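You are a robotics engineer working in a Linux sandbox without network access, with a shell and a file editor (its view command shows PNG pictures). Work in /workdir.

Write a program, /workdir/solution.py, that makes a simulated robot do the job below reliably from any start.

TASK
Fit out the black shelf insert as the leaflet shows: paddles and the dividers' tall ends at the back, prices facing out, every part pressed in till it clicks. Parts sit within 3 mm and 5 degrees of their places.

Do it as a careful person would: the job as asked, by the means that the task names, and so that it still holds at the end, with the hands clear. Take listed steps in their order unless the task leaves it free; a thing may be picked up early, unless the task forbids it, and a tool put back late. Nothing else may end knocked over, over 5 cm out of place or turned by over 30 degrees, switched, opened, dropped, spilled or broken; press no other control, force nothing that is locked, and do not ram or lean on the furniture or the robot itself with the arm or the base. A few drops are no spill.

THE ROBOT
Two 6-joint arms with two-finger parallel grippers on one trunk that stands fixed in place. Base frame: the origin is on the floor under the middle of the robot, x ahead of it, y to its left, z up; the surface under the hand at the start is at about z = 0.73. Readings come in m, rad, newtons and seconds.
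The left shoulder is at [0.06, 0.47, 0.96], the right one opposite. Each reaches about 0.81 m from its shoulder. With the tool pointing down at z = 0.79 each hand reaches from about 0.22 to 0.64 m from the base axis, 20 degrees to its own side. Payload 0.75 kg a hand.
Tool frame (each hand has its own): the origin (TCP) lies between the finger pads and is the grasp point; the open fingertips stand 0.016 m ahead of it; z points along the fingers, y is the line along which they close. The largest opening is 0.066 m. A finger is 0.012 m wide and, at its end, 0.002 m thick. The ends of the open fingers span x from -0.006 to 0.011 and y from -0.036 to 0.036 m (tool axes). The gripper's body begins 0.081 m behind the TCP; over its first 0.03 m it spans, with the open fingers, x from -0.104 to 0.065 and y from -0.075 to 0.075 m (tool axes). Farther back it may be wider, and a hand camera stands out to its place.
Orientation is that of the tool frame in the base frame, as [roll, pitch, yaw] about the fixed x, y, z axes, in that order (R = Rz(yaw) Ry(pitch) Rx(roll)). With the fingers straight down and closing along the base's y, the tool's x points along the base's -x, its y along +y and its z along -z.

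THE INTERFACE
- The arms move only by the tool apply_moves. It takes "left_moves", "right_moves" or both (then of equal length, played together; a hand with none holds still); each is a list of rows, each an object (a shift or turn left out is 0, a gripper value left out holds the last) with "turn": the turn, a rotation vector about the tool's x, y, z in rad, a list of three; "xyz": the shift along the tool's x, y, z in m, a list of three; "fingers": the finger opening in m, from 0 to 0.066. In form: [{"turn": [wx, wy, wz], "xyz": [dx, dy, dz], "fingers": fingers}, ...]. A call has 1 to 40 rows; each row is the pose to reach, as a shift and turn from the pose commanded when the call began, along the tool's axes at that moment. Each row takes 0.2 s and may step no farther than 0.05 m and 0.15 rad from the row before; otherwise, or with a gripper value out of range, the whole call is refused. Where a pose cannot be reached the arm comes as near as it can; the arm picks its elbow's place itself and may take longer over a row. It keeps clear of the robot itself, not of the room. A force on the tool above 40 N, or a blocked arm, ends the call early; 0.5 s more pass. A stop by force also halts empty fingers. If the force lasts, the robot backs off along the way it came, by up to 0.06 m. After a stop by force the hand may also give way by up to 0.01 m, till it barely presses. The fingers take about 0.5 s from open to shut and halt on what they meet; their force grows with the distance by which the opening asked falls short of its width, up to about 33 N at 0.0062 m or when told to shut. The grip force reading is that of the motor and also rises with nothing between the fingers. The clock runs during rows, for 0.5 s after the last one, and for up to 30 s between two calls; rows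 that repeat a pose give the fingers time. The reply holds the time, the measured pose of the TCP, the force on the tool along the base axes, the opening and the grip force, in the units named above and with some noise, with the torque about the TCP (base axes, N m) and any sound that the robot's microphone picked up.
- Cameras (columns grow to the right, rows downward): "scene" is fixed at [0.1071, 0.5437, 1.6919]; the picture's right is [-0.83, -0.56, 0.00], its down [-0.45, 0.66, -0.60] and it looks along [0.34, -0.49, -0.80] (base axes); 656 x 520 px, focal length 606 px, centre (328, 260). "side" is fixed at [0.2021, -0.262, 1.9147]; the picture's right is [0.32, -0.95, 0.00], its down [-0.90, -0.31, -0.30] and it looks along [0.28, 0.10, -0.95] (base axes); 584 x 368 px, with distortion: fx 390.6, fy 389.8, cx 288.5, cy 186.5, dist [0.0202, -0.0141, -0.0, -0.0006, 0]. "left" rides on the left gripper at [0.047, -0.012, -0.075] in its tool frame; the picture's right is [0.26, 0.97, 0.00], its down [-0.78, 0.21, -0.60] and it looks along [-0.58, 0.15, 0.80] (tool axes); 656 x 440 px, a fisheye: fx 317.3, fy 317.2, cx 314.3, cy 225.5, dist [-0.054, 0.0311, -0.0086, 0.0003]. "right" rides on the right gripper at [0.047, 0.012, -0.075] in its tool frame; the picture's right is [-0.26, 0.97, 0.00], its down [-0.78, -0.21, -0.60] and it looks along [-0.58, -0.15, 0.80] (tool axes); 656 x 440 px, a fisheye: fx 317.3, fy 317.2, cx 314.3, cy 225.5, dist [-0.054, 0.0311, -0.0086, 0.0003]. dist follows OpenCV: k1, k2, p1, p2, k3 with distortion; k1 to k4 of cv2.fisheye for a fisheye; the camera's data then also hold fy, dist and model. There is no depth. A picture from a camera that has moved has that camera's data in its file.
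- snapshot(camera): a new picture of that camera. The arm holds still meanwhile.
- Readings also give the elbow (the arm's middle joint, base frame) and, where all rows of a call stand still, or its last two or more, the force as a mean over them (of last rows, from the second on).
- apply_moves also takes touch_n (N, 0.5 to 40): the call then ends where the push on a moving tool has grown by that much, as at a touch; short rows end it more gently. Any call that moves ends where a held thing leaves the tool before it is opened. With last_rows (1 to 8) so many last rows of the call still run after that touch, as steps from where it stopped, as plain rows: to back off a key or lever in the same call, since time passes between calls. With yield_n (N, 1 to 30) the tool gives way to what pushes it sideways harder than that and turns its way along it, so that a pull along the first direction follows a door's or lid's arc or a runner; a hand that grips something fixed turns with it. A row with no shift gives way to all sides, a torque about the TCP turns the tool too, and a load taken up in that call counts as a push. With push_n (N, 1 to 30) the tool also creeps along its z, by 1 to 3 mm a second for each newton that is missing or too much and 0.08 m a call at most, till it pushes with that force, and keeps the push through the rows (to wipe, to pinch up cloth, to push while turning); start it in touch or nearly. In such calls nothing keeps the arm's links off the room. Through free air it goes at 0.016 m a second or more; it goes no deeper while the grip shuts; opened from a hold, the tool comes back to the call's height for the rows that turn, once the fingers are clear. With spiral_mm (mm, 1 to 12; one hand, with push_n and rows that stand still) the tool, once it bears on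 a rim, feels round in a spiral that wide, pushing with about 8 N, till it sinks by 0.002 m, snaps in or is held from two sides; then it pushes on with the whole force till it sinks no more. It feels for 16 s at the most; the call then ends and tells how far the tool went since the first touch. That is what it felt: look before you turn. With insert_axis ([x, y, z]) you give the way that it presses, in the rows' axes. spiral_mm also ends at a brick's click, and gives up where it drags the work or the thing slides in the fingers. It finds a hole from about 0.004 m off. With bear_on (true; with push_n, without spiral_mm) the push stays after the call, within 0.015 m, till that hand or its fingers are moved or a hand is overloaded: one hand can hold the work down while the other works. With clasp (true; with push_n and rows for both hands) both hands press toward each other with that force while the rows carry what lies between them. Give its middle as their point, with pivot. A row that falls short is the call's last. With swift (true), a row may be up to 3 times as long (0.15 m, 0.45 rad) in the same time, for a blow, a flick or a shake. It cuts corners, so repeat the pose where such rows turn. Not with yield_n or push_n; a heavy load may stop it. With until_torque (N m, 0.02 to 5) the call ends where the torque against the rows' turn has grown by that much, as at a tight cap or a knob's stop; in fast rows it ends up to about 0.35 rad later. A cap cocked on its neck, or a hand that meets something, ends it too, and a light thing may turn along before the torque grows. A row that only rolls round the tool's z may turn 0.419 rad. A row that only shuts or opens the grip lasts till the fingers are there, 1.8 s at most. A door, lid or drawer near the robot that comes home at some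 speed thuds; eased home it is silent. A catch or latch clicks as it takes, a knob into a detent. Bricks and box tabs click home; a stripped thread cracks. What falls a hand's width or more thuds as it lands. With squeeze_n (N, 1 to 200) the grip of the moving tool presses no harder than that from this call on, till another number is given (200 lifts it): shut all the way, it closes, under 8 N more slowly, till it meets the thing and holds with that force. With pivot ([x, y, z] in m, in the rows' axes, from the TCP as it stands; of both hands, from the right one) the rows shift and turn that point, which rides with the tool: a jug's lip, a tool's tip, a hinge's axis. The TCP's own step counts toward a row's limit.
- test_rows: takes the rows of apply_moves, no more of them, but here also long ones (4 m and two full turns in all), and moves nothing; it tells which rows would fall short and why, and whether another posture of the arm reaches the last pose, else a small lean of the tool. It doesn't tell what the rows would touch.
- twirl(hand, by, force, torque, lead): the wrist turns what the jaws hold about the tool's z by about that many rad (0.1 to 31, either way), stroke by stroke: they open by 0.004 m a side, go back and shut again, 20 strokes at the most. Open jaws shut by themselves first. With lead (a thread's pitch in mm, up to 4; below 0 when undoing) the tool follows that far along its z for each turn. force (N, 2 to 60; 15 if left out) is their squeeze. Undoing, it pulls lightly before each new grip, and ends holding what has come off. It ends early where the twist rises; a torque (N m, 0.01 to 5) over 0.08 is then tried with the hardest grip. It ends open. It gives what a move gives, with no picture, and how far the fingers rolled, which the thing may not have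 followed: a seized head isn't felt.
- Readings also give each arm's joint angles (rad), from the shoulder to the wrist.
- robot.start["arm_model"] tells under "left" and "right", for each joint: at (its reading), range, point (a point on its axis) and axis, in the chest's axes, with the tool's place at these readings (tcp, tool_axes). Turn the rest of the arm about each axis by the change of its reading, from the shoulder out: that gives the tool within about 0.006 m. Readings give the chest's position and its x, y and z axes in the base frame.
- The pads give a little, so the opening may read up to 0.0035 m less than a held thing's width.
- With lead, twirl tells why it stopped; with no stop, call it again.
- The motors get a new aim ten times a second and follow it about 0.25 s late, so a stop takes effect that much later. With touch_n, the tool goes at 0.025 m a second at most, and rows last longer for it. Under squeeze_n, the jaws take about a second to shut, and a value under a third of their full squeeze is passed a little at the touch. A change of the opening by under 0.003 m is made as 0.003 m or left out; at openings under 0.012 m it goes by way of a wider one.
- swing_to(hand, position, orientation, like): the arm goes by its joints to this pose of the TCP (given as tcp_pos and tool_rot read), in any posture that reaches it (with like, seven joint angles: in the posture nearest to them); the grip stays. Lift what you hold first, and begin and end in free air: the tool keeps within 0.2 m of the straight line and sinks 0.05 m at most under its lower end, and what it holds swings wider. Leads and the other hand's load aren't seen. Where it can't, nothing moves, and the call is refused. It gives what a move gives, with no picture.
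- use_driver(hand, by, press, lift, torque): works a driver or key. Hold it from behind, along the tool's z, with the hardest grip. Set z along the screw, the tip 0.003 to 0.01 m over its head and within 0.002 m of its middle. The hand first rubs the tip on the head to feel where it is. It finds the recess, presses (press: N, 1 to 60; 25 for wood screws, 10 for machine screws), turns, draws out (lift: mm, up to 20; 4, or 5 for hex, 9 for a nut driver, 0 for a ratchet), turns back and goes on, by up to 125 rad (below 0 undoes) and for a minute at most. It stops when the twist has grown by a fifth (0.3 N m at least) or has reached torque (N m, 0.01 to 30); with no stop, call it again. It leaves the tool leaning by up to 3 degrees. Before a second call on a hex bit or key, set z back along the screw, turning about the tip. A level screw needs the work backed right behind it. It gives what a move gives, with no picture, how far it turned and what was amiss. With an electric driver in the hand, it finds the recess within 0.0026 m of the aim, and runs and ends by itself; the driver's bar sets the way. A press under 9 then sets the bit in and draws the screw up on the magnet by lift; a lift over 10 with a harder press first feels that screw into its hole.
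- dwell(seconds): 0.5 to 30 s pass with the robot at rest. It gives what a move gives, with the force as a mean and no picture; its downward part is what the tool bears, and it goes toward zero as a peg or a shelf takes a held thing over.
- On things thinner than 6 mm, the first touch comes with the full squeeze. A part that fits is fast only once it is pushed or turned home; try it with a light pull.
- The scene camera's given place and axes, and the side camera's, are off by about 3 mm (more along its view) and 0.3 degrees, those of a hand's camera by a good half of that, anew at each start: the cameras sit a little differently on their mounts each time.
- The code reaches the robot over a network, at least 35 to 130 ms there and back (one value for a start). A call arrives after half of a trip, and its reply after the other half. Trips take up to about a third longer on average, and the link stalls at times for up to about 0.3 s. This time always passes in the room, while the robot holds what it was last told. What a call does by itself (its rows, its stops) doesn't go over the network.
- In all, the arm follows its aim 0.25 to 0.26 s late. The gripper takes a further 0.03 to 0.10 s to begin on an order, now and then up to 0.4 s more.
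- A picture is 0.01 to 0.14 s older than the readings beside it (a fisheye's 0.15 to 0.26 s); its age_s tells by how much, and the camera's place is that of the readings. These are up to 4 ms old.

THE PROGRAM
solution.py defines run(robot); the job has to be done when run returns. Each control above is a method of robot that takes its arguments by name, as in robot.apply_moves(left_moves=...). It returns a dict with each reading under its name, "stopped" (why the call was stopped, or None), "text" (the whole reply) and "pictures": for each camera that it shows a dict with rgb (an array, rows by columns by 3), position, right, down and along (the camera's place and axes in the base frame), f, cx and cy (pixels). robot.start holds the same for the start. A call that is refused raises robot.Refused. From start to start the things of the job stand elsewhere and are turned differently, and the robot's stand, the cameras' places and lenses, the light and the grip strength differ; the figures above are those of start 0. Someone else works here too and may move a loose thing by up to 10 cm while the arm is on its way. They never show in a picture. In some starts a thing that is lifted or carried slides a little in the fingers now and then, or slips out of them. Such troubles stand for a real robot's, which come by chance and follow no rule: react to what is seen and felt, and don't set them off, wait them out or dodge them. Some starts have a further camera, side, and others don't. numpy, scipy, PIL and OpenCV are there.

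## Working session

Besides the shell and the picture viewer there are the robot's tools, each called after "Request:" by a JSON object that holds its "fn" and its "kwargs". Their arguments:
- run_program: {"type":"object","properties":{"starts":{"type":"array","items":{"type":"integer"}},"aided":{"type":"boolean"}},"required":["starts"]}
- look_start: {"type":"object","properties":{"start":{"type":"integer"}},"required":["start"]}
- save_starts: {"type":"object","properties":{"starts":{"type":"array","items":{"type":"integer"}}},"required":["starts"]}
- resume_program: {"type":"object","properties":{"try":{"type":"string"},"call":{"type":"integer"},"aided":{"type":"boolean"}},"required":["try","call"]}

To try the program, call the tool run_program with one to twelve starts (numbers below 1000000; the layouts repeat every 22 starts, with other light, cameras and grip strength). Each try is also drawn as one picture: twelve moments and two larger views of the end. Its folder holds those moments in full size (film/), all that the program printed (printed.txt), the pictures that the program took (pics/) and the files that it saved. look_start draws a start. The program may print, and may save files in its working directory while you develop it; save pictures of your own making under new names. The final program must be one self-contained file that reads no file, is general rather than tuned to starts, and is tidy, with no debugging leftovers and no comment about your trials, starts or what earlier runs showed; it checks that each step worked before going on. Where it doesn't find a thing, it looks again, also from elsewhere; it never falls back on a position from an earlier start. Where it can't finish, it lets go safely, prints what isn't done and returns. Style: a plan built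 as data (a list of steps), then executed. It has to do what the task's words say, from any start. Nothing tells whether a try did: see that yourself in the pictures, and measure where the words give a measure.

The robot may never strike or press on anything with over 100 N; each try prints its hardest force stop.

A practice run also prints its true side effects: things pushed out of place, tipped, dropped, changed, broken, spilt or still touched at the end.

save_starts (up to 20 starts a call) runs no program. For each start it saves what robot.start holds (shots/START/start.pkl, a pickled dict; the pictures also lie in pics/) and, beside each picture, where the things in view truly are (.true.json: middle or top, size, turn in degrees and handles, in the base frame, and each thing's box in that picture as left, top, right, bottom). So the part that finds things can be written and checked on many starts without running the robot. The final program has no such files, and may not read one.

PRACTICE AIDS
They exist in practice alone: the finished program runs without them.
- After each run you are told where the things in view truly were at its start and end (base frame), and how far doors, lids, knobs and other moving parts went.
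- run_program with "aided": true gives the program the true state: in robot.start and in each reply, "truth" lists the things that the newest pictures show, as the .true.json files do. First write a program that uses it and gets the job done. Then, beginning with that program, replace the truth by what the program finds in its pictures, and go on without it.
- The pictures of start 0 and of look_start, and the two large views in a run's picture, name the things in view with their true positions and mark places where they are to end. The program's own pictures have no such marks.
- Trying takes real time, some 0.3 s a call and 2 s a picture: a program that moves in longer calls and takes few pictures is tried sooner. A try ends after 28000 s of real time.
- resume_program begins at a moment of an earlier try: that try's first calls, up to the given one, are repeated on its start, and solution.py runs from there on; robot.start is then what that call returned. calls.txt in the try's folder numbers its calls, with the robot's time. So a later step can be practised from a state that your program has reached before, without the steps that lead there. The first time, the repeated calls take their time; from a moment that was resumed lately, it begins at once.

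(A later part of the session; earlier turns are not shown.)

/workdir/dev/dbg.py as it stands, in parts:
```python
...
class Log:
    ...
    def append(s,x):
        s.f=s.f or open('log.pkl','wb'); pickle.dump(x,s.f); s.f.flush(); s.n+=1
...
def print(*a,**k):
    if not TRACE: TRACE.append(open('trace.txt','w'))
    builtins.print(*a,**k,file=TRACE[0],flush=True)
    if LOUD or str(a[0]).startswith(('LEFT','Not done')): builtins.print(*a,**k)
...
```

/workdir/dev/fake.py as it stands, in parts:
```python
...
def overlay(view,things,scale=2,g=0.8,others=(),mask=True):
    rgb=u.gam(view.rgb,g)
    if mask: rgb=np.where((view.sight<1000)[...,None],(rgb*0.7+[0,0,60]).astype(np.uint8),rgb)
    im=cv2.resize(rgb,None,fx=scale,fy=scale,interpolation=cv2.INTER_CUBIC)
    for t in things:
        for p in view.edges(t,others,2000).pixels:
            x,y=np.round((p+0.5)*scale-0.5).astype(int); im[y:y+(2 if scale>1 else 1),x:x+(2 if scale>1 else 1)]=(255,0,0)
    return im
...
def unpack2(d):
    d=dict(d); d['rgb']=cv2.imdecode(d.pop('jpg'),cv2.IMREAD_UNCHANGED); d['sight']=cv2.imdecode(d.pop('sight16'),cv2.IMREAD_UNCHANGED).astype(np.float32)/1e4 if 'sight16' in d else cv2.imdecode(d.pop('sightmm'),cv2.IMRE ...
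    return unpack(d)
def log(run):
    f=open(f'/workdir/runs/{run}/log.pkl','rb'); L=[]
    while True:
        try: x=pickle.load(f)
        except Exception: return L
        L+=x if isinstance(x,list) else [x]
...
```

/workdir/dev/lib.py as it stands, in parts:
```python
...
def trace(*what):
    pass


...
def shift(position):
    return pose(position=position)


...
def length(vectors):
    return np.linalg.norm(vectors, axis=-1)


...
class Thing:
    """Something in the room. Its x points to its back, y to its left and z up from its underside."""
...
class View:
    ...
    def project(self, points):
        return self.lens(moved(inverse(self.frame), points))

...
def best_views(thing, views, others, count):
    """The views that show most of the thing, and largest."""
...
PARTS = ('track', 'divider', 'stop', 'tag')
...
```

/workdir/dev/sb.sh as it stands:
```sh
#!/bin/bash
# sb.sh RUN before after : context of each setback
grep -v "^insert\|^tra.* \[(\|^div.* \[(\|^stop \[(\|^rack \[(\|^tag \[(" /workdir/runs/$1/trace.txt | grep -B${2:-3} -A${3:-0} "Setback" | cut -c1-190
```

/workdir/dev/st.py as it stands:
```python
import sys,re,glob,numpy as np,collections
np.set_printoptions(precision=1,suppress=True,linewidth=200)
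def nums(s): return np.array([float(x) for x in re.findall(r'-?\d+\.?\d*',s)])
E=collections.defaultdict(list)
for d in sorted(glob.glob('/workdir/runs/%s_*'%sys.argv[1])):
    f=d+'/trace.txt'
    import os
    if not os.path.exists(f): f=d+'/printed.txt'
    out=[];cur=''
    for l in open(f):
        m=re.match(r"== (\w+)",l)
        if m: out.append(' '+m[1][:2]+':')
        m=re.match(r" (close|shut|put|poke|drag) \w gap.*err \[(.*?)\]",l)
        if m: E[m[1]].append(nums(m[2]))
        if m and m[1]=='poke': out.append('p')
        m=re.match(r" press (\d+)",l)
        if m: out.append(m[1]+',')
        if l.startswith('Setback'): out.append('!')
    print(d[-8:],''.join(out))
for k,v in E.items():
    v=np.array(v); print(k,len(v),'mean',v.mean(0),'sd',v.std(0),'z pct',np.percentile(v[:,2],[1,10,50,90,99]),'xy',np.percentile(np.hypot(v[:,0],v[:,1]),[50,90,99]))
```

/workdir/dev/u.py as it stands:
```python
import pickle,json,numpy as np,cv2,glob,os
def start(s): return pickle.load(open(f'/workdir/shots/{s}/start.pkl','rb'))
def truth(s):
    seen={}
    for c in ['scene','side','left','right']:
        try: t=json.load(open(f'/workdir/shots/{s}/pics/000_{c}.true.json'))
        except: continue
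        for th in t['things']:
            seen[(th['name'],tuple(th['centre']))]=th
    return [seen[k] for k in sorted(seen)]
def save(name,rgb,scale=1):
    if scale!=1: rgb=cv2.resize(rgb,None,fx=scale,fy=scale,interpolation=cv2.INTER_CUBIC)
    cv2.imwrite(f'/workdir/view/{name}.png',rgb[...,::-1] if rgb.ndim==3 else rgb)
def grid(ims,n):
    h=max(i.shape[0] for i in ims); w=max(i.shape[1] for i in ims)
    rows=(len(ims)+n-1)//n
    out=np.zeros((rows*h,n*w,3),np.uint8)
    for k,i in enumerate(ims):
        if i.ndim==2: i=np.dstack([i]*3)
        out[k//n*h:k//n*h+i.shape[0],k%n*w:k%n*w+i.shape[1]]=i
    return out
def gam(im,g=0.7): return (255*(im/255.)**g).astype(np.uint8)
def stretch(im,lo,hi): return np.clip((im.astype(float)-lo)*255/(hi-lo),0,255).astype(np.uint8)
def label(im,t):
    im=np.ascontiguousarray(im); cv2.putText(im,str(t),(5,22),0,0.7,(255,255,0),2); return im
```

Request:
{"fn": "run_program", "kwargs": {"starts": [22,31,34,28,25,26]}}

```text
start 22: the program ran to its end; ended at 2325 s after 918 calls; force stops 0; side effects: none; picture: runs/018_start22/film.png
truly, at the start (base frame, m): pusher track middle [0.441, -0.196, 0.75], turned -155.0 degrees; pusher track middle [0.665, -0.298, 0.75], turned -83.0 degrees; pusher track middle [0.77, -0.495, 0.75], turned -61.0 degrees; shelf divider middle [0.59, 0.195, 0.76], turned -90.0 degrees; shelf divider middle [0.587, 0.255, 0.76], turned -92.0 degrees; shelf divider middle [0.598, 0.299, 0.76], turned -89.0 degrees; shelf divider middle [0.638, 0.382, 0.736], turned 74.0 degrees; front stop middle [0.522, -0.353, 0.736], turned -82.0 degrees; front stop middle [0.468, -0.514, 0.736], turned -18.0 degrees; front stop middle [0.432, -0.34, 0.736], turned 42.0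 degrees; red lane tag middle [0.404, 0.216, 0.757], turned -107.0 degrees; yellow lane tag middle [0.457, 0.384, 0.757], turned -107.0 degrees; green lane tag middle [0.43, 0.3, 0.757], turned -107.0 degrees; tag rack middle [0.43, 0.3, 0.739], turned -107.0 degrees
truly, at the end (base frame, m): pusher track middle [0.59, -0.02, 0.781], turned -90.0 degrees; pusher track middle [0.59, -0.09, 0.781], turned -90.0 degrees; pusher track middle [0.59, 0.05, 0.781], turned -90.0 degrees; shelf divider middle [0.59, 0.015, 0.782], turned -90.0 degrees; shelf divider middle [0.59, -0.125, 0.782], turned -90.0 degrees; shelf divider middle [0.59, 0.085, 0.782], turned -90.0 degrees; shelf divider middle [0.59, -0.055, 0.782], turned -90.0 degrees; front stop middle [0.499, 0.05, 0.779], turned 91.0 degrees; front stop middle [0.5, -0.09, 0.778], turned 90.0 degrees; front stop middle [0.5, -0.02, 0.778], turned 91.0 degrees; red lane tag middle [0.469, 0.05, 0.771], turned -90.0 degrees; yellow lane tag middle [0.469, -0.02, 0.771], turned -90.0 degrees; green lane tag middle [0.469, -0.09, 0.771], turned -90.0 degrees; tag rack middle [0.43, 0.3, 0.739], turned -108.0 degrees
LEFT [] 2325.2 cpu 357 MB ['317'] calls 918 setbacks 10

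start 31: the program ran to its end; ended at 2391 s after 890 calls; force stops 0; side effects: none; picture: runs/018_start31/film.png
truly, at the start (base frame, m): pusher track middle [0.68, -0.412, 0.75], turned 85.0 degrees; pusher track middle [0.737, -0.305, 0.75], turned 100.0 degrees; pusher track middle [0.523, -0.316, 0.75], turned 94.0 degrees; shelf divider middle [0.605, 0.171, 0.736], turned 113.0 degrees; shelf divider middle [0.584, 0.259, 0.76], turned -93.0 degrees; shelf divider middle [0.613, 0.308, 0.76], turned -83.0 degrees; shelf divider middle [0.643, 0.412, 0.736], turned -98.0 degrees; front stop middle [0.442, -0.438, 0.736], turned -51.0 degrees; front stop middle [0.687, -0.171, 0.736], turned 113.0 degrees; front stop middle [0.543, -0.206, 0.736], turned -138.0 degrees; red lane tag middle [0.454, 0.227, 0.757], turned -71.0 degrees; yellow lane tag middle [0.398, 0.394, 0.757], turned -71.0 degrees; green lane tag middle [0.426, 0.31, 0.757], turned -71.0 degrees; tag rack middle [0.426, 0.31, 0.739], turned -71.0 degrees
truly, at the end (base frame, m): pusher track middle [0.59, 0.05, 0.781], turned -90.0 degrees; pusher track middle [0.59, -0.09, 0.781], turned -90.0 degrees; pusher track middle [0.59, -0.02, 0.781], turned -90.0 degrees; shelf divider middle [0.59, -0.055, 0.782], turned -90.0 degrees; shelf divider middle [0.59, -0.125, 0.782], turned -90.0 degrees; shelf divider middle [0.59, 0.085, 0.782], turned -90.0 degrees; shelf divider middle [0.59, 0.015, 0.782], turned -90.0 degrees; front stop middle [0.5, 0.05, 0.778], turned 89.0 degrees; front stop middle [0.5, -0.09, 0.778], turned 90.0 degrees; front stop middle [0.5, -0.02, 0.778], turned 90.0 degrees; red lane tag middle [0.469, 0.05, 0.771], turned -90.0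 degrees; yellow lane tag middle [0.469, -0.02, 0.771], turned -90.0 degrees; green lane tag middle [0.469, -0.09, 0.771], turned -90.0 degrees; tag rack middle [0.425, 0.31, 0.739], turned -71.0 degrees
LEFT [] 2390.9 cpu 354 MB ['322'] calls 890 setbacks 5

start 34: the program ran to its end; ended at 2582 s after 940 calls; force stops 0; side effects: divider is still touched; picture: runs/018_start34/film.png
truly, at the start (base frame, m): pusher track middle [0.567, -0.222, 0.759], turned -90.0 degrees; pusher track middle [0.592, -0.307, 0.759], turned -97.0 degrees; pusher track middle [0.364, -0.167, 0.75], turned -131.0 degrees; shelf divider middle [0.586, 0.15, 0.738], turned -130.0 degrees; shelf divider middle [0.59, 0.25, 0.76], turned -90.0 degrees; shelf divider middle [0.602, 0.306, 0.736], turned -92.0 degrees; shelf divider middle [0.538, 0.44, 0.736], turned 93.0 degrees; front stop middle [0.443, -0.368, 0.736], turned -149.0 degrees; front stop middle [0.753, -0.397, 0.736], turned 59.0 degrees; front stop middle [0.533, -0.388, 0.736], turned -172.0 degrees; red lane tag middle [0.424, 0.157, 0.757], turned -91.0 degrees; yellow lane tag middle [0.429, 0.333, 0.757], turned -91.0 degrees; green lane tag middle [0.427, 0.245, 0.757], turned -91.0 degrees; tag rack middle [0.427, 0.245, 0.739], turned -91.0 degrees
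truly, at the end (base frame, m): pusher track middle [0.59, -0.09, 0.781], turned -90.0 degrees; pusher track middle [0.59, -0.02, 0.781], turned -90.0 degrees; pusher track middle [0.59, 0.05, 0.781], turned -90.0 degrees; shelf divider middle [0.372, 0.009, 0.89], turned -177.0 degrees; shelf divider middle [0.59, 0.015, 0.782], turned -90.0 degrees; shelf divider middle [0.59, 0.085, 0.782], turned -90.0 degrees; shelf divider middle [0.59, -0.055, 0.782], turned -90.0 degrees; front stop middle [0.443, -0.368, 0.736], turned -149.0 degrees; front stop middle [0.753, -0.397, 0.736], turned 59.0 degrees; front stop middle [0.533, -0.388, 0.736], turned -172.0 degrees; red lane tag middle [0.424, 0.157, 0.757], turned -91.0 degrees; yellow lane tag middle [0.429, 0.333, 0.757], turned -91.0 degrees; green lane tag middle [0.427, 0.245, 0.757], turned -91.0 degrees; tag rack middle [0.427, 0.245, 0.739], turned -91.0 degrees
LEFT ['fit the divider -105 mm left of the middle'] 2581.6 cpu 440 MB ['349'] calls 940 setbacks 33

start 28: the program ran to its end; ended at 2514 s after 945 calls; force stops 0; side effects: none; picture: runs/018_start28/film.png
truly, at the start (base frame, m): pusher track middle [0.594, -0.221, 0.75], turned -133.0 degrees; pusher track middle [0.567, -0.315, 0.75], turned 113.0 degrees; pusher track middle [0.409, -0.301, 0.75], turned 122.0 degrees; shelf divider middle [0.605, 0.195, 0.736], turned -84.0 degrees; shelf divider middle [0.59, 0.25, 0.76], turned -90.0 degrees; shelf divider middle [0.591, 0.294, 0.76], turned -86.0 degrees; shelf divider middle [0.592, 0.385, 0.736], turned -87.0 degrees; front stop middle [0.428, -0.151, 0.736], turned -61.0 degrees; front stop middle [0.697, -0.355, 0.736], turned 121.0 degrees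; front stop middle [0.391, -0.523, 0.736], turned 2.0 degrees; red lane tag middle [0.406, 0.181, 0.757], turned -107.0 degrees; yellow lane tag middle [0.459, 0.349, 0.757], turned -107.0 degrees; green lane tag middle [0.433, 0.265, 0.757], turned -107.0 degrees; tag rack middle [0.433, 0.265, 0.739], turned -107.0 degrees
truly, at the end (base frame, m): pusher track middle [0.59, -0.09, 0.781], turned -90.0 degrees; pusher track middle [0.59, 0.05, 0.781], turned -90.0 degrees; pusher track middle [0.59, -0.02, 0.781], turned -90.0 degrees; shelf divider middle [0.59, -0.055, 0.782], turned -90.0 degrees; shelf divider middle [0.59, 0.015, 0.782], turned -90.0 degrees; shelf divider middle [0.59, -0.125, 0.782], turned -90.0 degrees; shelf divider middle [0.59, 0.085, 0.782], turned -90.0 degrees; front stop middle [0.499, 0.05, 0.778], turned 90.0 degrees; front stop middle [0.5, -0.09, 0.778], turned 90.0 degrees; front stop middle [0.5, -0.02, 0.778], turned 90.0 degrees; red lane tag middle [0.469, 0.05, 0.771], turned -90.0 degrees; yellow lane tag middle [0.469, -0.02, 0.771], turned -90.0 degrees; green lane tag middle [0.469, -0.09, 0.771], turned -90.0 degrees; tag rack middle [0.432, 0.265, 0.739], turned -108.0 degrees
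LEFT [] 2514.2 cpu 412 MB ['323'] calls 945 setbacks 7

start 25: the program ran to its end; ended at 2438 s after 922 calls; force stops 0; side effects: none; picture: runs/018_start25/film.png
truly, at the start (base frame, m): pusher track middle [0.572, -0.222, 0.759], turned -86.0 degrees; pusher track middle [0.551, -0.305, 0.75], turned -83.0 degrees; pusher track middle [0.727, -0.332, 0.75], turned 73.0 degrees; shelf divider middle [0.608, 0.196, 0.76], turned -92.0 degrees; shelf divider middle [0.584, 0.249, 0.76], turned -86.0 degrees; shelf divider middle [0.628, 0.328, 0.76], turned -88.0 degrees; shelf divider middle [0.621, 0.461, 0.736], turned 15.0 degrees; front stop middle [0.404, -0.169, 0.736], turned -32.0 degrees; front stop middle [0.41, -0.346, 0.736], turned 138.0 degrees; front stop middle [0.451, -0.461, 0.736], turned 69.0 degrees; red lane tag middle [0.412, 0.23, 0.757], turned -101.0 degrees; yellow lane tag middle [0.445, 0.403, 0.757], turned -101.0 degrees; green lane tag middle [0.428, 0.316, 0.757], turned -101.0 degrees; tag rack middle [0.428, 0.316, 0.739], turned -101.0 degrees
truly, at the end (base frame, m): pusher track middle [0.59, -0.09, 0.781], turned -90.0 degrees; pusher track middle [0.59, -0.02, 0.781], turned -90.0 degrees; pusher track middle [0.59, 0.05, 0.781], turned -90.0 degrees; shelf divider middle [0.59, 0.085, 0.782], turned -90.0 degrees; shelf divider middle [0.59, 0.015, 0.782], turned -90.0 degrees; shelf divider middle [0.59, -0.125, 0.782], turned -90.0 degrees; shelf divider middle [0.59, -0.055, 0.782], turned -90.0 degrees; front stop middle [0.499, -0.02, 0.778], turned 90.0 degrees; front stop middle [0.499, 0.05, 0.778], turned 90.0 degrees; front stop middle [0.499, -0.09, 0.778], turned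 90.0 degrees; red lane tag middle [0.469, 0.05, 0.771], turned -90.0 degrees; yellow lane tag middle [0.469, -0.02, 0.771], turned -90.0 degrees; green lane tag middle [0.469, -0.09, 0.771], turned -90.0 degrees; tag rack middle [0.428, 0.317, 0.739], turned -101.0 degrees; gold bottle cap middle [0.485, 0.77, 0.872], turned -102.0 degrees; gold-capped tea bottle middle [0.485, 0.77, 0.803], turned -102.0 degrees
LEFT [] 2438.1 cpu 336 MB ['339'] calls 922 setbacks 5

start 26: the program ran to its end; ended at 2578 s after 994 calls; force stops 1, the hardest at 40 N; side effects: none; picture: runs/018_start26/film.png
truly, at the start (base frame, m): pusher track middle [0.421, -0.274, 0.75], turned 175.0 degrees; pusher track middle [0.715, -0.377, 0.75], turned -19.0 degrees; pusher track middle [0.57, -0.522, 0.75], turned -79.0 degrees; shelf divider middle [0.582, 0.156, 0.736], turned -73.0 degrees; shelf divider middle [0.578, 0.256, 0.76], turned -98.0 degrees; shelf divider middle [0.59, 0.305, 0.76], turned -90.0 degrees; shelf divider middle [0.617, 0.439, 0.736], turned 146.0 degrees; front stop middle [0.626, -0.233, 0.736], turned -147.0 degrees; front stop middle [0.55, -0.194, 0.756], turned 110.0 degrees; front stop middle [0.569, -0.406, 0.736], turned -37.0 degrees; red lane tag middle [0.443, 0.202, 0.757], turned -91.0 degrees; yellow lane tag middle [0.445, 0.378, 0.757], turned -91.0 degrees; green lane tag middle [0.444, 0.29, 0.757], turned -91.0 degrees; tag rack middle [0.444, 0.29, 0.739], turned -91.0 degrees
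truly, at the end (base frame, m): pusher track middle [0.59, -0.02, 0.781], turned -90.0 degrees; pusher track middle [0.59, 0.05, 0.781], turned -90.0 degrees; pusher track middle [0.59, -0.09, 0.781], turned -90.0 degrees; shelf divider middle [0.59, -0.125, 0.782], turned -90.0 degrees; shelf divider middle [0.59, 0.085, 0.782], turned -90.0 degrees; shelf divider middle [0.59, 0.015, 0.782], turned -90.0 degrees; shelf divider middle [0.59, -0.055, 0.782], turned -90.0 degrees; front stop middle [0.499, -0.09, 0.778], turned 90.0 degrees; front stop middle [0.5, 0.05, 0.778], turned 90.0 degrees; front stop middle [0.499, -0.02, 0.778], turned 91.0 degrees; red lane tag middle [0.469, 0.05, 0.771], turned -90.0 degrees; yellow lane tag middle [0.469, -0.02, 0.771], turned -90.0 degrees; green lane tag middle [0.469, -0.09, 0.771], turned -90.0 degrees; tag rack middle [0.436, 0.291, 0.739], turned -90.0 degrees; gold bottle cap middle [0.485, 0.77, 0.872], turned -102.0 degrees; gold-capped tea bottle middle [0.485, 0.77, 0.803], turned -102.0 degrees
LEFT [] 2578.3 cpu 395 MB ['327'] calls 994 setbacks 11
```

```bash
cd /workdir; grep -v "^insert\|^tra.* \[(\|^div.* \[(\|^stop \[(\|^rack \[(\|^tag \[(" runs/018_start34/trace.txt | grep -n "" | grep -B4 "Setback" | cut -c1-170 | head -150
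```

```text
116:  hover [0.3 9.1] [ 0.  -0.2  9. ]
117:  lowered [2.1 6.1] [ 1.1 -1.8  5.2]
118:  #46 held divider [-17.5 -11.8   2.8   0.7   0.4  -2.3] [0.8  0.83]
119:  down 1.8 5.1
120:Setback: the divider does not go into its seat
--
197:  #79 seat divider [12.   0.9  0.9 -0.2  0.7  0.1] [0.84]
198:== divider -105 3.7 L4^R4. call 485 t 1259.9 cpu 203
199:- take call 485 t 1259.9 cpu 203
200:  #80 refit divider [-0.  0.  0.  0. -0.  0.] [0.]
201:Setback: the divider is not where it was
202:  #81 stock lea(0.803,-0.060,0.863 t0) rac(0.422,0.245,0.739 t0) redtag(0.420,0.157,0.757 t0) greentag(0.423,0.246,0.757 t0) yellowtag(0.424,0.333,0.757 t0) sto(0.441
203:  #82 stock lea(0.803,-0.060,0.863 t0) rac(0.423,0.245,0.738 t0) redtag(0.421,0.157,0.757 t0) greentag(0.422,0.245,0.757 t0) yellowtag(0.424,0.333,0.757 t0) sto(0.441
204:  #83 stock lea(0.803,-0.060,0.863 t0) rac(0.422,0.245,0.738 t0) redtag(0.421,0.157,0.757 t0) greentag(0.422,0.245,0.757 t0) yellowtag(0.424,0.333,0.757 t0) sto(0.441
205:Setback: no divider is to be seen
206:  #84 stock lea(0.803,-0.060,0.863 t0) rac(0.423,0.245,0.738 t1) redtag(0.420,0.156,0.757 t0) greentag(0.422,0.245,0.757 t0) yellowtag(0.424,0.333,0.757 t0) sto(0.442
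207:Setback: no divider is to be seen
208:  #85 stock lea(0.803,-0.060,0.863 t0) rac(0.423,0.245,0.738 t0) redtag(0.420,0.157,0.757 t0) greentag(0.422,0.246,0.757 t1) yellowtag(0.424,0.333,0.757 t0) sto(0.441
209:Setback: no divider is to be seen
--
220:  #90 held divider [-6.  -0.1 13.4  1.1 -1.8 -0.6] [0.33 0.41]
221:  #91 held divider [12.4  0.2 -4.5  0.4  0.4 -0. ] [0.32 0.42 0.51]
222: close r gap 20.6 F [-4.9 -1.8 -2.1] err [-0.4 -0.9 -0.9] [4.3 5.3 6.1]
223: shut r gap 0.0 F [ 0.3 -0.1 -1.3] err [-0.3 -0.8 -0.7] [4.4 3.8 4.8]
224:Setback: the divider is not where it was
--
228:  #92 held divider [32.8 -3.2 13.9 -1.5  0.7  0.3] [0.47 0.37]
229:  #93 held divider [  9.3  -1.3 -16.3   0.1  -0.3   0.3] [0.47 0.36 0.47]
230: close r gap 19.9 F [-3.4 -1.7 -2.6] err [ 0.3 -0.8 -0.3] [ 4.1 -0.8  2.4]
231: shut r gap 0.0 F [ 4.7  2.5 -1.7] err [ 0.4 -0.5  0. ] [ 2.5 -1.5 -2. ]
232:Setback: the divider is not where it was
--
236:  #94 held divider [-17.2   2.1   3.4  -0.7   1.7  -0.2] [0.39 0.43]
237:  #95 held divider [-3.6  1.5 -4.8  1.1 -0.5  0.2] [0.38 0.42 0.51]
238: close r gap 20.2 F [-1.6 -3.7 -2.3] err [ 0.4 -0.4  0.1] [-0.4 -0.4 -2.6]
239: shut r gap 0.0 F [ 1.2  2.6 -0.5] err [ 0.5 -0.2  0.3] [-1.4 -2.3 -3.1]
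240:Setback: the divider is not where it was
--
244:  #96 held divider [ 4.9  3.3  2.6 -0.6 -1.3 -0.7] [0.46 0.53]
245:  #97 held divider [-3.7 -2.7 -1.7  0.7 -0.5 -0.6] [0.41 0.53 0.51]
246: close r gap 20.3 F [-1.3 -1.4 -1.8] err [ 0.  -1.2 -0.2] [-1.4  0.1  5.2]
247: shut r gap 0.0 F [-0.6 -0.4 -1. ] err [ 0.  -1.2 -0.1] [-0.2 -0.9  3.4]
248:Setback: the divider is not where it was
--
252:  #98 held divider [ 9.9  0.  -4.  -0.1  1.3  0.7] [0.37 0.33]
253:  #99 held divider [-6.2  0.9  7.4 -0.5 -0.9 -0.2] [0.37 0.31 0.46]
254: close r gap 20.3 F [ 2.9  2.8 -2.9] err [ 0.7 -0.2 -0.1] [-1.8  1.1  3.1]
255: shut r gap 0.0 F [ 5.3  3.  -3.7] err [ 0.5 -0.3 -0.2] [-1.8  1.   3.1]
256:Setback: the divider is not where it was
--
260:  #100 held divider [-4.  -6.2 -4.2  0.4 -1.3  0.2] [0.36 0.29]
261:  #101 held divider [12.2  3.5 -2.5  0.8  1.9  0.1] [0.35 0.28 0.5 ]
262: close r gap 20.6 F [4.9 6.9 0.4] err [ 0.3 -0.2  0.1] [-2.  -2.5  0.1]
263: shut r gap 0.0 F [ 1.   0.9 -2.7] err [ 0.5 -0.6  0.1] [ 1.4 -2.6  1. ]
264:Setback: the divider is not where it was
--
268:  #102 held divider [ 0.1  1.6  4.5 -0.8  0.6 -0. ] [0.36 0.29]
269:  #103 held divider [-5.4 -1.4  1.3 -4.7 -1.  -0.2] [0.39 0.31 0.51]
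270: close r gap 20.0 F [ 2.2  0.5 -1.8] err [ 0.  -0.6  0.4] [-0.6  1.6 -0.3]
271: shut r gap 0.0 F [-0.5  0.6 -0.4] err [ 0.  -0.3  0.9] [-2.  -0.6 -0.2]
272:Setback: the divider is not where it was
--
276:  #104 held divider [34.1 -4.2 -1.3  2.4 -0.3  0.1] [0.43 0.39]
277:  #105 held divider [ 5.5 -0.3 -0.   1.9  0.5 -0.1] [0.46 0.41 0.53]
278: close r gap 20.0 F [-5.4 -3.5 -1.2] err [ 0.3 -1.   0.4] [-0.7 -1.4  2.3]
279: shut r gap 0.0 F [ 0.1 -0.8 -0.6] err [ 0.3 -0.9  0.6] [-0.  -1.3 -0.6]
280:Setback: the divider is not where it was
281:== divider -105 3.2 ^R4. call 917 t 2521.4 cpu 411
282:- hold_out call 917 t 2521.4 cpu 411
283:- take_over call 919 t 2530.7 cpu 411
284:  #106 held divider [ 27.8   7.  -10.8   1.3   0.4   0.5] [0.49 0.32]
285:Setback: the divider sits otherwise in the fingers than planned
286:== divider -105 inf DRAG call 923 t 2537.6 cpu 421
287:Setback: there is no place to set the divider down
288:== divider -105 inf DRAG call 924 t 2546.7 cpu 428
289:Setback: there is no place to set the divider down
290:== divider -105 inf DRAG call 925 t 2555.5 cpu 436
291:Setback: there is no place to set the divider down
292:Setback: there is no place to set the divider down
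293:Setback: there is no place to set the divider down
294:Setback: there is no place to set the divider down
295:Setback: there is no place to set the divider down
296:Setback: there is no place to set the divider down
297:Setback: there is no place to set the divider down
298:Setback: there is no place to set the divider down
299:Setback: there is no place to set the divider down
300:Setback: there is no place to set the divider down
301:Setback: there is no place to set the divider down
302:Setback: there is no place to set the divider down
303:Setback: there is no place to set the divider down
304:Setback: there is no place to set the divider down
305:Setback: there is no place to set the divider down
306:Setback: there is no place to set the divider down
307:Setback: there is no place to set the divider down
```

```bash
cd /workdir; grep "^divider \[(" runs/018_start34/trace.txt | cut -c1-200; grep "#0 stock\|#8[1-6] stock" runs/018_start34/trace.txt | grep -o "#[0-9]*\|div([^)]*)" | tr '\n' ' '; echo;  grep -v "^insert\|^tra.* \[(\|^div.* \[(\|^stop \[(\|^rack \[(\|^tag \[(" runs/018_start34/trace.txt | grep "== divider" ; grep -v "^insert\|^tra.* \[(\|^div.* \[(\|^stop \[(\|^rack \[(\|^tag \[(" runs/018_start34/trace.txt | sed -n '210,220p' | cut -c1-150; cat dev/v.py
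```

```text
divider [(0.52, 0.89, True), (0.48, 0.87, True), (0.47, 0.81, True), (0.37, 0.75, True), (0.38, 0.72, False), (0.43, 0.65, False), (0.4, 0.67, False), (0.4, 0.65, False), (0.36, 0.65, False), (0.38, 0
divider [(0.22, 0.35, False), (0.22, 0.35, False), (0.23, 0.32, False), (0.26, 0.28, False), (0.26, 0.28, False), (0.23, 0.3, False), (0.21, 0.31, False), (0.22, 0.3, False), (0.23, 0.29, False), (0.2
divider [(0.29, 0.37, False), (0.27, 0.32, False), (0.28, 0.28, False)]
divider [(0.27, 0.31, False), (0.26, 0.24, False), (0.26, 0.21, False)]
divider [(0.27, 0.27, False), (0.27, 0.23, False), (0.26, 0.23, False)]
divider [(0.28, 0.3, False), (0.29, 0.29, False), (0.28, 0.29, False), (0.3, 0.25, False), (0.28, 0.25, False), (0.27, 0.25, False), (0.29, 0.19, False)]
divider [(0.28, 0.48, True), (0.28, 0.46, False)]
#0 div(0.534,0.441,0.736 t97) div(0.534,0.441,0.737 t93) div(0.598,0.308,0.736 t97) div(0.586,0.251,0.760 t0) #81 #82 #83 #84 #85 #86 div(0.609,0.199,0.742 t87) 
== divider 35 0.6 L4. call 273 t 758.4 cpu 139
== divider 35 1.0 . call 331 t 881.6 cpu 150
== divider 105 5.9 L4^R4_L4. call 349 t 914.8 cpu 157
== divider -35 4.1 L4^R4. call 424 t 1102.1 cpu 179
== divider -105 3.7 L4^R4. call 485 t 1259.9 cpu 203
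== divider -105 3.8 L4^R4. call 804 t 2188.5 cpu 375
== divider -105 3.2 ^R4. call 824 t 2249.4 cpu 379
== divider -105 3.2 ^R4. call 836 t 2281.7 cpu 383
== divider -105 3.2 ^R4. call 850 t 2318.8 cpu 386
== divider -105 3.2 ^R4. call 864 t 2370.1 cpu 395
== divider -105 3.2 ^R4. call 876 t 2399.6 cpu 399
== divider -105 3.2 ^R4. call 890 t 2446.9 cpu 404
== divider -105 3.2 ^R4. call 904 t 2485.2 cpu 408
== divider -105 3.2 ^R4. call 917 t 2521.4 cpu 411
== divider -105 inf DRAG call 923 t 2537.6 cpu 421
== divider -105 inf DRAG call 924 t 2546.7 cpu 428
== divider -105 inf DRAG call 925 t 2555.5 cpu 436
  #86 stock lea(0.803,-0.060,0.863 t0) rac(0.423,0.244,0.738 t0) redtag(0.420,0.157,0.757 t0) greentag(0.422,0.245,0.757 t0) yellowtag(0.424,0.333,0.7
== divider -105 3.8 L4^R4. call 804 t 2188.5 cpu 375
- take call 804 t 2188.5 cpu 375
  #87 refit divider [-9.6  4.9 -5.3  1.6 -1.1 -0.5] [0.39]
  #88 refit divider [-6.2  2.7 -6.7  0.7 -1.1  0.1] [0.38 0.54]
 close l gap 19.9 F [-1.9  2.2 -1.1] err [ 0.2 -0.6 -0.3] [ 0.2  1.1 -2.7]
 shut l gap 2.9 F [ 2.2 -1.9 -0.1] err [ 0.3 -0.6 -0.1] [-1.  -0.8 -3. ]
  #89 held divider [ 4.1  2.3 -8.   0.1  0.3  0.7] [0.38]
- hold_out call 813 t 2221.5 cpu 376
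- take_over call 814 t 2229.1 cpu 377
  #90 held divider [-6.  -0.1 13.4  1.1 -1.8 -0.6] [0.33 0.41]
from fake import *
import sys
L=log(sys.argv[1]); ims=[]; size=int(sys.argv[2]); sc=float(sys.argv[3])
for a in sys.argv[4:]:
    raw=a.endswith('r'); i=int(a.rstrip('r')); t,vs,oth=entry(L[i])
    for v in vs[-3:]:
        im=overlay(v,[] if raw else [t],sc,g=.65,others=oth,mask=False); c=v.project(t.middle)*sc; h=min(size*3//4,im.shape[0])
        x=int(np.clip(c[0]-size/2,0,max(im.shape[1]-size,0))); y=int(np.clip(c[1]-h/2,0,im.shape[0]-h)); ims.append(u.label(im[y:y+h,x:x+size].copy(),f"{i} {L[i]['tag']}"))
u.save('a',u.grid(ims,max(1,1400//size)))
```

```bash
cd /workdir/dev; cat > v3.py <<'E'
from fake import *
import sys
# v3.py RUN idx x y z n size scale: best views of a point in a stock entry, with the things drawn
L=log(sys.argv[1]); x=L[int(sys.argv[2])]; p=np.array(list(map(float,sys.argv[3:6]))); n,size,sc=int(sys.argv[6]),int(sys.argv[7]),float(sys.argv[8])
vs=[unpack2(v) for v in x['views']]; T=[Thing(k,f) for k,f,c,s in x['things']]; t=Thing('divider',shift(p-[0,0,.02]))
near=[o for o in T if length(o.middle-p)<.1 and o.kind in PARTS]; ims=[]
for v in best_views(t,vs,[],n):
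    im=overlay(v,near,sc,g=.9,others=T,mask=False); c=v.project(p)*sc; h=min(size*3//4,im.shape[0])
    x0=int(np.clip(c[0]-size/2,0,max(im.shape[1]-size,0))); y=int(np.clip(c[1]-h/2,0,im.shape[0]-h)); ims.append(im[y:y+h,x0:x0+size].copy())
u.save('a',u.grid(ims,max(1,1400//size)))
E
python3 v3.py 018_start34 82 .586 .17 .74 4 600 2; python3 -c "
import u,json
for t in u.truth(12):
    if 'divider' in t['name']: print(t)
"
```

```text
{'name': 'shelf divider', 'centre': [0.538, 0.44, 0.736], 'size': [0.02, 0.15, 0.06], 'yaw': 93.0, 'tilt': 98, 'foot_top_z': [0.722, 0.75], 'box': [633, 111, 660, 180]}
{'name': 'shelf divider', 'centre': [0.586, 0.15, 0.738], 'size': [0.02, 0.15, 0.06], 'yaw': -130.0, 'tilt': 98, 'foot_top_z': [0.722, 0.754], 'box': [544, 136, 590, 173]}
{'name': 'shelf divider', 'centre': [0.59, 0.25, 0.76], 'size': [0.02, 0.15, 0.06], 'yaw': -90.0, 'tilt': 0, 'foot_top_z': [0.73, 0.79], 'box': [586, 135, 615, 170]}
{'name': 'shelf divider', 'centre': [0.602, 0.306, 0.736], 'size': [0.02, 0.15, 0.06], 'yaw': -92.0, 'tilt': 98, 'foot_top_z': [0.722, 0.75], 'box': [607, 137, 636, 164]}
```

View /workdir/view/a.png

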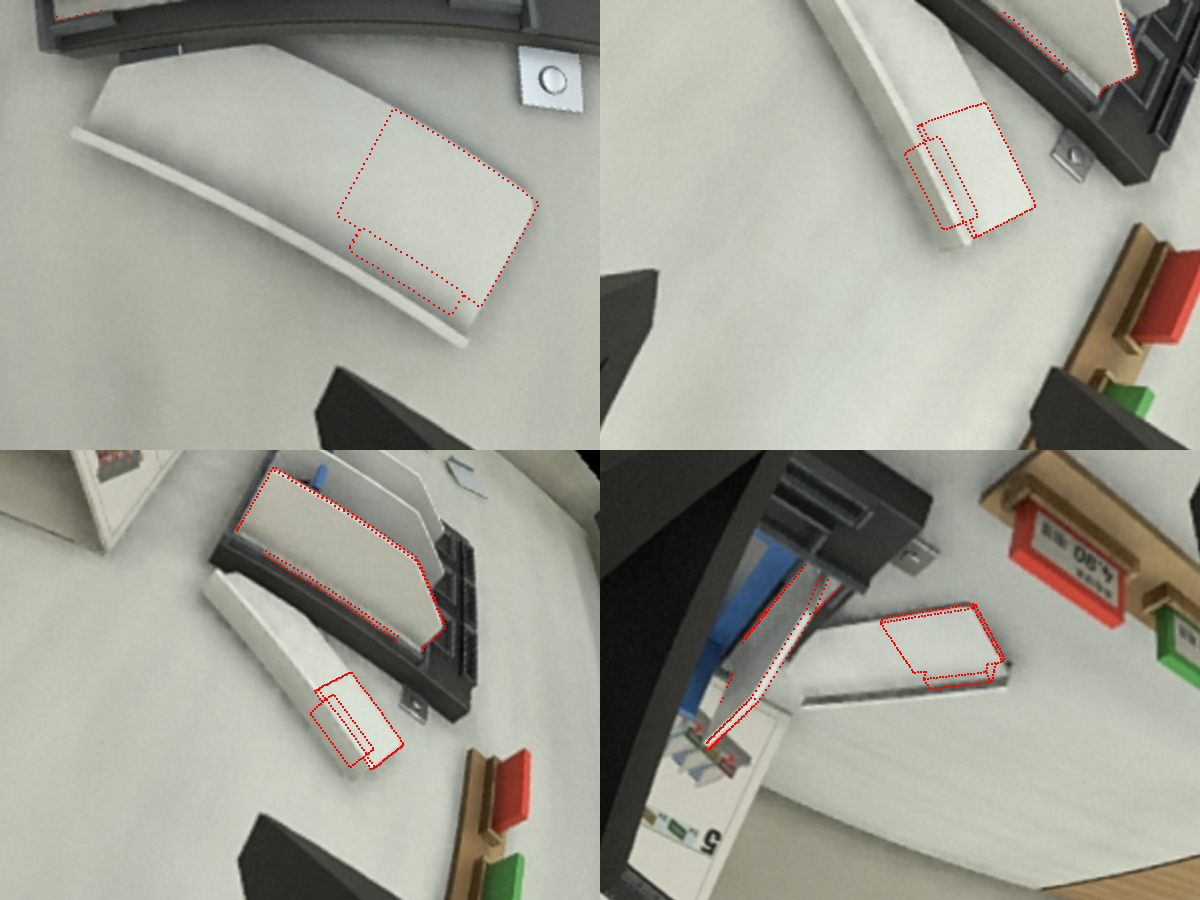

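```bash
cd /workdir; for s in 22 26; do echo "#### $s"; dev/sb.sh 018_start$s 3 0 | cut -c1-130; done
```

```text
#### 22
  #6 refit track [ -8.9   3.8 -30.2  -0.5   1.5  -0.6] [0.8  0.91]
 close r gap 55.6 F [-4.3 -1.9  7.7] err [1.7 1.1 4.2] [  5.4  -9.4 -20.1]
 shut r gap 0.0 F [1.5 0.  4.8] err [3.  1.8 4.3] [ 9.6 -1.7 -9.2]
Setback: the track is not where it was
--
  #9 refit track [ 0.5  2.5 -0.  -0.5 -0.1 -1.1] [0.82 0.87]
 close r gap 55.4 F [-8.4  0.   8.3] err [0.5 1.1 4.4] [ -3.9   4.9 -16.7]
 shut r gap 0.0 F [-5.8  0.1  5. ] err [1.9 1.2 5. ] [-6.9  2.3 -7. ]
Setback: the track is not where it was
--
- take call 187 t 568.4 cpu 114
  #11 refit track [-0.1 19.7 -2.1  0.1 -0.  -1.1] [0.87]
  #12 refit track [-3.8  9.6 -4.3 -0.2 -0.2 -0.9] [0.83 0.86]
Setback: the track lies otherwise than planned
--
  lowered [2.3 5.3] [0.9 1.8 4.5]
  #37 held track [-2.3  8.7 -0.9 -0.5  0.   0.4] [0.84 0.7 ]
  down 1.6 5.6
Setback: the track does not go into its seat
--
- take call 340 t 899.6 cpu 153
  #44 refit track [-5.7  1.6  8.5  0.2  0.9 -1.7] [0.85]
  #45 refit track [-5.   1.7  7.5  0.2  0.7 -1.5] [0.85 0.01]
Setback: the track is not where it was
--
== divider -105 3.8 L4^R4. call 550 t 1412.3 cpu 230
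- take call 550 t 1412.3 cpu 230
  #91 refit divider [ 0. -0. -0. -0.  0. -0.] [0.]
Setback: the divider is not where it was
--
== stop 0 3.9 R9_R58. call 665 t 1712.0 cpu 279
- take call 665 t 1712.0 cpu 279
  #112 refit stop [-2.7 -0.3 -0.5 -0.2 -0.1  0.9] [0.02]
Setback: the stop is not where it was
--
- take call 684 t 1776.5 cpu 295
  #114 refit stop [-4.6 -7.5 -5.7  0.5  0.1 -0.4] [0.49]
  #115 refit stop [-5.7  0.2 -4.7  1.7 -0.2  0.1] [0.49 0.66]
Setback: the stop lies otherwise than planned
--
  hover [ 0.1 10.7] [ 0.1  0.1 10.6]
  lowered [1.3 4.1] [1.3 0.3 4. ]
  #134 held stop [   3.8 -125.3    6.6    6.5    0.2    0.4] [0.57 0.73]
Setback: the stop sits otherwise in the fingers than planned
== stop -70 1.1 . call 774 t 1999.3 cpu 321
- fit call 774 t 1999.3 cpu 321
  #135 held stop [-10.3 127.8 -15.6  -6.7  -0.5   0.1] [0.72 0.57]
Setback: the stop sits otherwise in the fingers than planned
#### 26
  #2 refit track [  3.1 -40.2  -2.9  13.    0.5   9.4] [0.43 0.35]
 close r gap 21.6 F [-0.4 -1.3 -0.6] err [-0.9 -0.  -0.5] [0.8 0.8 0.5]
 shut r gap 0.0 F [ 0.  -1.4 -1.5] err [-0.8  0.1 -0.3] [0.8 0.7 0.5]
Setback: the track is not where it was
--
  #33 seat track [-5.2 -8.9  8.8 -0.1 -0.6 -0.1] [0.85]
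== track 70 inf DRAG call 271 t 766.8 cpu 133
 drag r gap 0.0 F [6.5 0.9 2.4] err [3.2 2.  9. ] [-22.2   0.6  -2.8]
Setback: the track is not where it was
--
 close r gap 22.1 F [-5.5  0.7 -1.3] err [ 0.  -0.4  1.7] [ 1.5 -4.4 -1.6]
 shut r gap 4.9 F [ 5.5 -1.4 -0.4] err [-0.1 -0.4  1.7] [ 2.4 -2.3 -3.2]
  #37 held track [ 0.9 -2.4 64.4 -0.5  3.9  0.2] [0.74]
Setback: the track sits otherwise in the fingers than planned
--
  #40 held track [ 2.8 -0.9  2.4  0.2 -0.3  0.9] [0.81 0.85]
- fit call 321 t 902.2 cpu 147
  #41 held track [  4.7 134.8  -0.2  -0.6   0.5  -5.5] [0.83 0.82]
Setback: the track sits otherwise in the fingers than planned
--
  #57 held divider [  2.4 -11.6   0.6   1.2  -0.2  -0.7] [0.81]
- fit call 403 t 1132.8 cpu 190
   > 404 apply_moves ['stopped in row 7 (left hand): the held thing left the tool; the commanded pose is now the measured one'] []
Setback: the left arm was stopped: stopped in row 7 (left hand): the held thing left the tool; the commanded pose is now the measu
--
 close l gap 20.3 F [ 2.5 -0.9 -2.8] err [ 0.8 -0.6  0.9] [ 0.6 -2.  -3. ]
 shut l gap 2.9 F [ 2.8 -1.4 -0.2] err [ 0.7 -0.6  0.9] [ 0.6 -2.  -3. ]
   > 436 apply_moves ['stopped in row 7 (left hand): the held thing left the tool; the commanded pose is now the measured one'] []
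Setback: the left arm was stopped: stopped in row 7 (left hand): the held thing left the tool; the commanded pose is now the measu
--
 close r gap 20.4 F [-0.3 -0.3 -0.2] err [-3.4  0.8 -2.6] [-0.4  5.2  4.5]
 shut r gap 2.9 F [-1.1 -1.5 -0.3] err [-3.2  0.7 -2.4] [1.2 4.1 4.8]
  #96 held divider [ 0.   2.5  5.  -0.5  0.4 -1.1] [0.85 0.75]
Setback: the divider sits otherwise in the fingers than planned
--
  #114 held stop [-4.7 12.6  0.2 -0.3 -0.3  0.6] [0.79]
- fit call 708 t 1899.0 cpu 304
   > 709 apply_moves ['stops so far: 1, the hardest at 40 N', 'stopped in row 12 (right hand): the force on the tool passed its li
Setback: the right arm was stopped: stopped in row 12 (right hand): the force on the tool passed its limit at 40 N (the readings a
--
== stop 0 0.4 R4. call 729 t 1939.5 cpu 311
- take call 729 t 1939.5 cpu 311
  #118 refit stop [ -2.7   1.1 187.2   4.1  -3.5   0.3] [0.15]
Setback: the stop is not where it was
--
  hover [ 0.2 10. ] [-0.1 -0.2 10. ]
  lowered [1.4 1.5] [1.3 0.6 1.5]
  #140 held stop [-5.2 81.1 -1.2 -7.3 -1.  -0.6] [0.67 0.76]
Setback: the stop sits otherwise in the fingers than planned
== stop -70 1.3 . call 840 t 2215.9 cpu 355
- fit call 840 t 2215.9 cpu 355
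  #141 held stop [   3.2 -109.4   -3.6    7.3    0.7    0.6] [0.73 0.81]
Setback: the stop sits otherwise in the fingers than planned
```

```bash
cd /workdir; for s in 25 28 31; do echo "#### $s"; dev/sb.sh 018_start$s 3 0 | cut -c1-130; done; python3 dev/st.py 018
```

```text
#### 25
 put r gap 5.0 F [ 1.   3.1 -2.7] err [-0.3  1.1  0.7] [-2.3 -3.   1.9]
- take call 287 t 797.6 cpu 123
  #37 refit track [ 5.3 -1.4 75.6  3.2 11.   0.9] [0.16]
Setback: the track is not where it was
--
== divider -105 3.8 L4^R4. call 492 t 1309.5 cpu 186
- take call 492 t 1309.5 cpu 186
  #78 refit divider [  8.5 261.9  35.5  -8.2   0.9  -3.8] [0.08]
Setback: the divider is not where it was
--
  #107 held stop [ -3.6 -70.5  -4.5  -3.9   0.2  -0.1] [0.72]
- fit call 635 t 1699.7 cpu 238
  #108 held stop [  4.  -47.9   8.5   4.4  -0.4  -1.7] [0.68 0.72]
Setback: the stop sits otherwise in the fingers than planned
--
== stop -70 2.7 R58. call 687 t 1831.8 cpu 257
- take call 687 t 1831.8 cpu 257
  #119 refit stop [-0.  0. -0.  0. -0. -0.] [0.]
Setback: the stop is not where it was
--
  #149 held tag [ 68.1 -13.7  -7.9   0.1   5.6  -3. ] [0.79]
- fit call 894 t 2373.9 cpu 330
  #150 held tag [204.    3.    4.   -0.2   2.6  -4.9] [0.81 0.73]
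Setback: the tag sits otherwise in the fingers than planned
#### 28
 close r gap 53.8 F [ 0.4  1.  -1.9] err [ 0.5 -0.5 -0.5] [ 0.1 -0.3 -1. ]
 shut r gap 37.1 F [ 5.7  0.5 -0.1] err [ 0.4 -0.6 -0.4] [ 0.2 -2.2 -0.8]
   > 200 apply_moves ['stopped in row 6 (right hand): the held thing left the tool; the commanded pose is now the measured one'] [
Setback: the right arm was stopped: stopped in row 6 (right hand): the held thing left the tool; the commanded pose is now the mea
--
== divider -105 3.7 L4^R4. call 484 t 1294.5 cpu 219
- take call 484 t 1294.5 cpu 219
  #79 refit divider [-0.  0.  0.  0.  0.  0.] [0.]
Setback: the divider is not where it was
--
- hold_out call 515 t 1378.8 cpu 229
- take_over call 517 t 1388.9 cpu 230
  #84 held divider [  9.1   1.7 -68.3   4.9   3.7   0.5] [0.81 0.83]
Setback: the divider sits otherwise in the fingers than planned
--
- take call 565 t 1507.5 cpu 265
  #94 refit stop [ 6.8  2.6  0.9 -0.1 -0.6  0.3] [0.56]
  #95 refit stop [11.1 -8.1 -4.8  0.   0.1  0.1] [0.56 0.6 ]
Setback: the stop lies otherwise than planned
--
== stop 0 3.0 R58. call 615 t 1668.1 cpu 293
- take call 615 t 1668.1 cpu 293
  #106 refit stop [25.3  0.4 -0.6 -0.1  1.7  0.8] [0.05]
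Setback: the stop is not where it was
--
  #128 held stop [-6.  10.4 -8.7 -1.  -0.2  0.1] [0.67]
- fit call 785 t 2139.0 cpu 364
  #129 held stop [   5.8 -147.8  -11.9    6.5    0.6   -5.4] [0.61 0.76]
Setback: the stop sits otherwise in the fingers than planned
--
  #132 held stop [ 4.3 29.9  1.3 -0.9  0.2  0.2] [0.73 0.76]
  down 2.5 5.4
  #133 held stop [ -1.  160.8  -6.2  -8.5  -0.4   0.7] [0.76 0.58]
Setback: the stop sits otherwise in the fingers than planned
#### 31
== divider 105 5.9 L4^R4_L4. call 377 t 1043.6 cpu 172
- take call 377 t 1043.6 cpu 172
  #57 refit divider [   2.1 -145.5  -28.5    3.8   -0.4    1.8] [0.14]
Setback: the divider is not where it was
--
 close l gap 20.5 F [-6.1  4.9 -0.7] err [ 0.5 -0.9  1.7] [ 0.2 -2.6 -4.2]
 shut l gap 2.9 F [ 0.1 -0.2  0.1] err [ 0.6 -1.   1.9] [ 0.5 -1.1 -1.6]
  #74 held divider [  4.3   0.9 111.9  -0.8   2.7   0.4] [0.7]
Setback: the divider sits otherwise in the fingers than planned
--
== divider -105 4.6 L4^R4. call 513 t 1389.8 cpu 220
- take call 513 t 1389.8 cpu 220
  #83 refit divider [ -1.6 134.3   6.6  -0.4   0.7  -5.3] [0.17]
Setback: the divider is not where it was
--
== stop -70 3.8 R9_R58. call 693 t 1865.6 cpu 290
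- take call 693 t 1865.6 cpu 290
  #120 refit stop [-72.6  -8.1 -17.6  -4.7  -2.8  17.2] [0.07]
Setback: the stop is not where it was
  #121 stock lea(0.799,-0.021,0.862 t0) rac(0.421,0.309,0.738 t0) redtag(0.449,0.226,0.756 t0) greentag(0.420,0.309,0.757 t0) yell
== stop -70 inf DRAG call 711 t 1932.7 cpu 303
 drag r gap 0.0 F [ 2.5 -1.1  5.6] err [ 3.6  1.6 10. ] [-3.2 18.8 -0.2]
Setback: the stop is not where it was
_start22  tr:! tr:! tr:! tr:p14,22, tr:! tr:p14,22, tr:! tr:p14,22, di:p14,22, di:14,22,p14, di:p14,22, di:! di:14, st:14,22, st:! st:! st:p14, st:! st:! st:p14, ta:14, ta:14, ta:14,
_start25  tr:p14,22, tr:p14,22, tr:! tr:p14,22,29, di:14,22,p14, di:14,22,p14, di:p14,22, di:! di:p14, st:p14, st:! st:p14, st:! st:p ta:14, ta:14, ta:! ta:14,
_start26  tr:! tr:p14,22, tr:p14,22, tr:! tr:! tr:! tr:p14,22, di:! di:! di:p14, di:14,22,p14, di:! di:p14, di:14, st:! st:14,22, st:! st:p14,22, st:! st:! st:p14, ta:14, ta: ta:
_start28  tr:p14,22, tr:! tr:p14,22, tr:p14,22, di:14,22, di:14,22,p14,22, di:p14,22, di:! di:! di:p14, st:! st:14, st:! st:p14,22, st:! st:! st:p14, ta:14, ta:14, ta:14,
_start31  tr:p14,22, tr:p14,22, tr:p14,22, di:p14,22, di:! di:14,22, di:! di:14,22, di:! di:p14, st:14,22, st:p14, st:! st:! st:p14, ta:14, ta:14, ta:14,
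_start34  tr:p14,22, tr:p14,22, tr:p14,22, di:! di:14,22, di:14,22,p14, di:p14, di:!!!! di:! di:! di:! di:! di:! di:! di:! di:! di:! di:! di:! di:!!!!!!!!!!!!!!!!!
close 142 mean [-0.2 -0.1  0.2] sd [0.9 0.8 1.1] z pct [-2.6 -0.9  0.1  1.5  3.6] xy [0.9 1.7 3.3]
shut 142 mean [-0.  -0.   0.4] sd [0.9 0.7 1.1] z pct [-2.2 -0.8  0.3  1.7  4.1] xy [0.8 1.7 3.4]
put 35 mean [ 0.3  0.  -0.2] sd [1.4 0.9 1.1] z pct [-2.5 -1.5 -0.2  0.9  3. ] xy [1.3 2.3 4. ]
poke 46 mean [1.  0.3 1.9] sd [0.8 1.  0.6] z pct [0.8 1.3 1.8 2.8 3.1] xy [1.4 2.3 3.4]
drag 2 mean [3.4 1.8 9.5] sd [0.2 0.2 0.5] z pct [ 9.   9.1  9.5  9.9 10. ] xy [3.9 3.9 3.9]
```

```bash
cd /workdir/dev; cat > st2.py <<'E'
import sys,re,glob,numpy as np,collections
D=collections.defaultdict(list)
for r in sys.argv[1:]:
  for f in glob.glob('/workdir/runs/%s_*/trace.txt'%r):
    for l in open(f):
        m=re.match(r"  #(\d+) (refit|held|seat) (\w+) \[.*?\] \[(.*?)\]",l)
        if m:
            v=np.array([float(x) for x in m[4].split()]); 
            for x in v[np.isfinite(v)]: D[m[2],m[3]].append(x)
            if not np.isfinite(v).all(): D[m[2],m[3]].append(-.05)
for k in sorted(D): print('%-20s'%(k,),' '.join('%3d'%c for c in np.histogram(D[k],np.arange(-.1,1.01,.1))[0]))
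E
python3 st2.py 017 018; python3 v.py 018_start22 460 1.5 6 9 134 135
```

```text
('held', 'divider')    0   0   0   3  18  15  13  41  98 191   7
('held', 'stop')       0   0   0   0   0   2  24  43  90  19   0
('held', 'tag')        0   0   0   0   0   0   0   8  54  42   0
('held', 'track')      0   0   0   0   0   0   2  30 106 127   3
('refit', 'divider')   0   4   2   0   2   0   2  22  26  44  12
('refit', 'stop')      0   4   1   0   1   9  34  22  32   1   0
('refit', 'tag')       0   0   0   0   0   0   0   0  29  39   4
('refit', 'track')     0   1   1   0   1   2   0   1  11 103  19
('seat', 'divider')    0   0   0   0   0   0   0   1  20  61  10
('seat', 'stop')       0   0   0   0   0   0   5  14  32  11   0
('seat', 'tag')        0   0   0   0   0   0   0   4  12  17   3
('seat', 'track')      0   0   0   0   0   2   0   1  12  69   0
```

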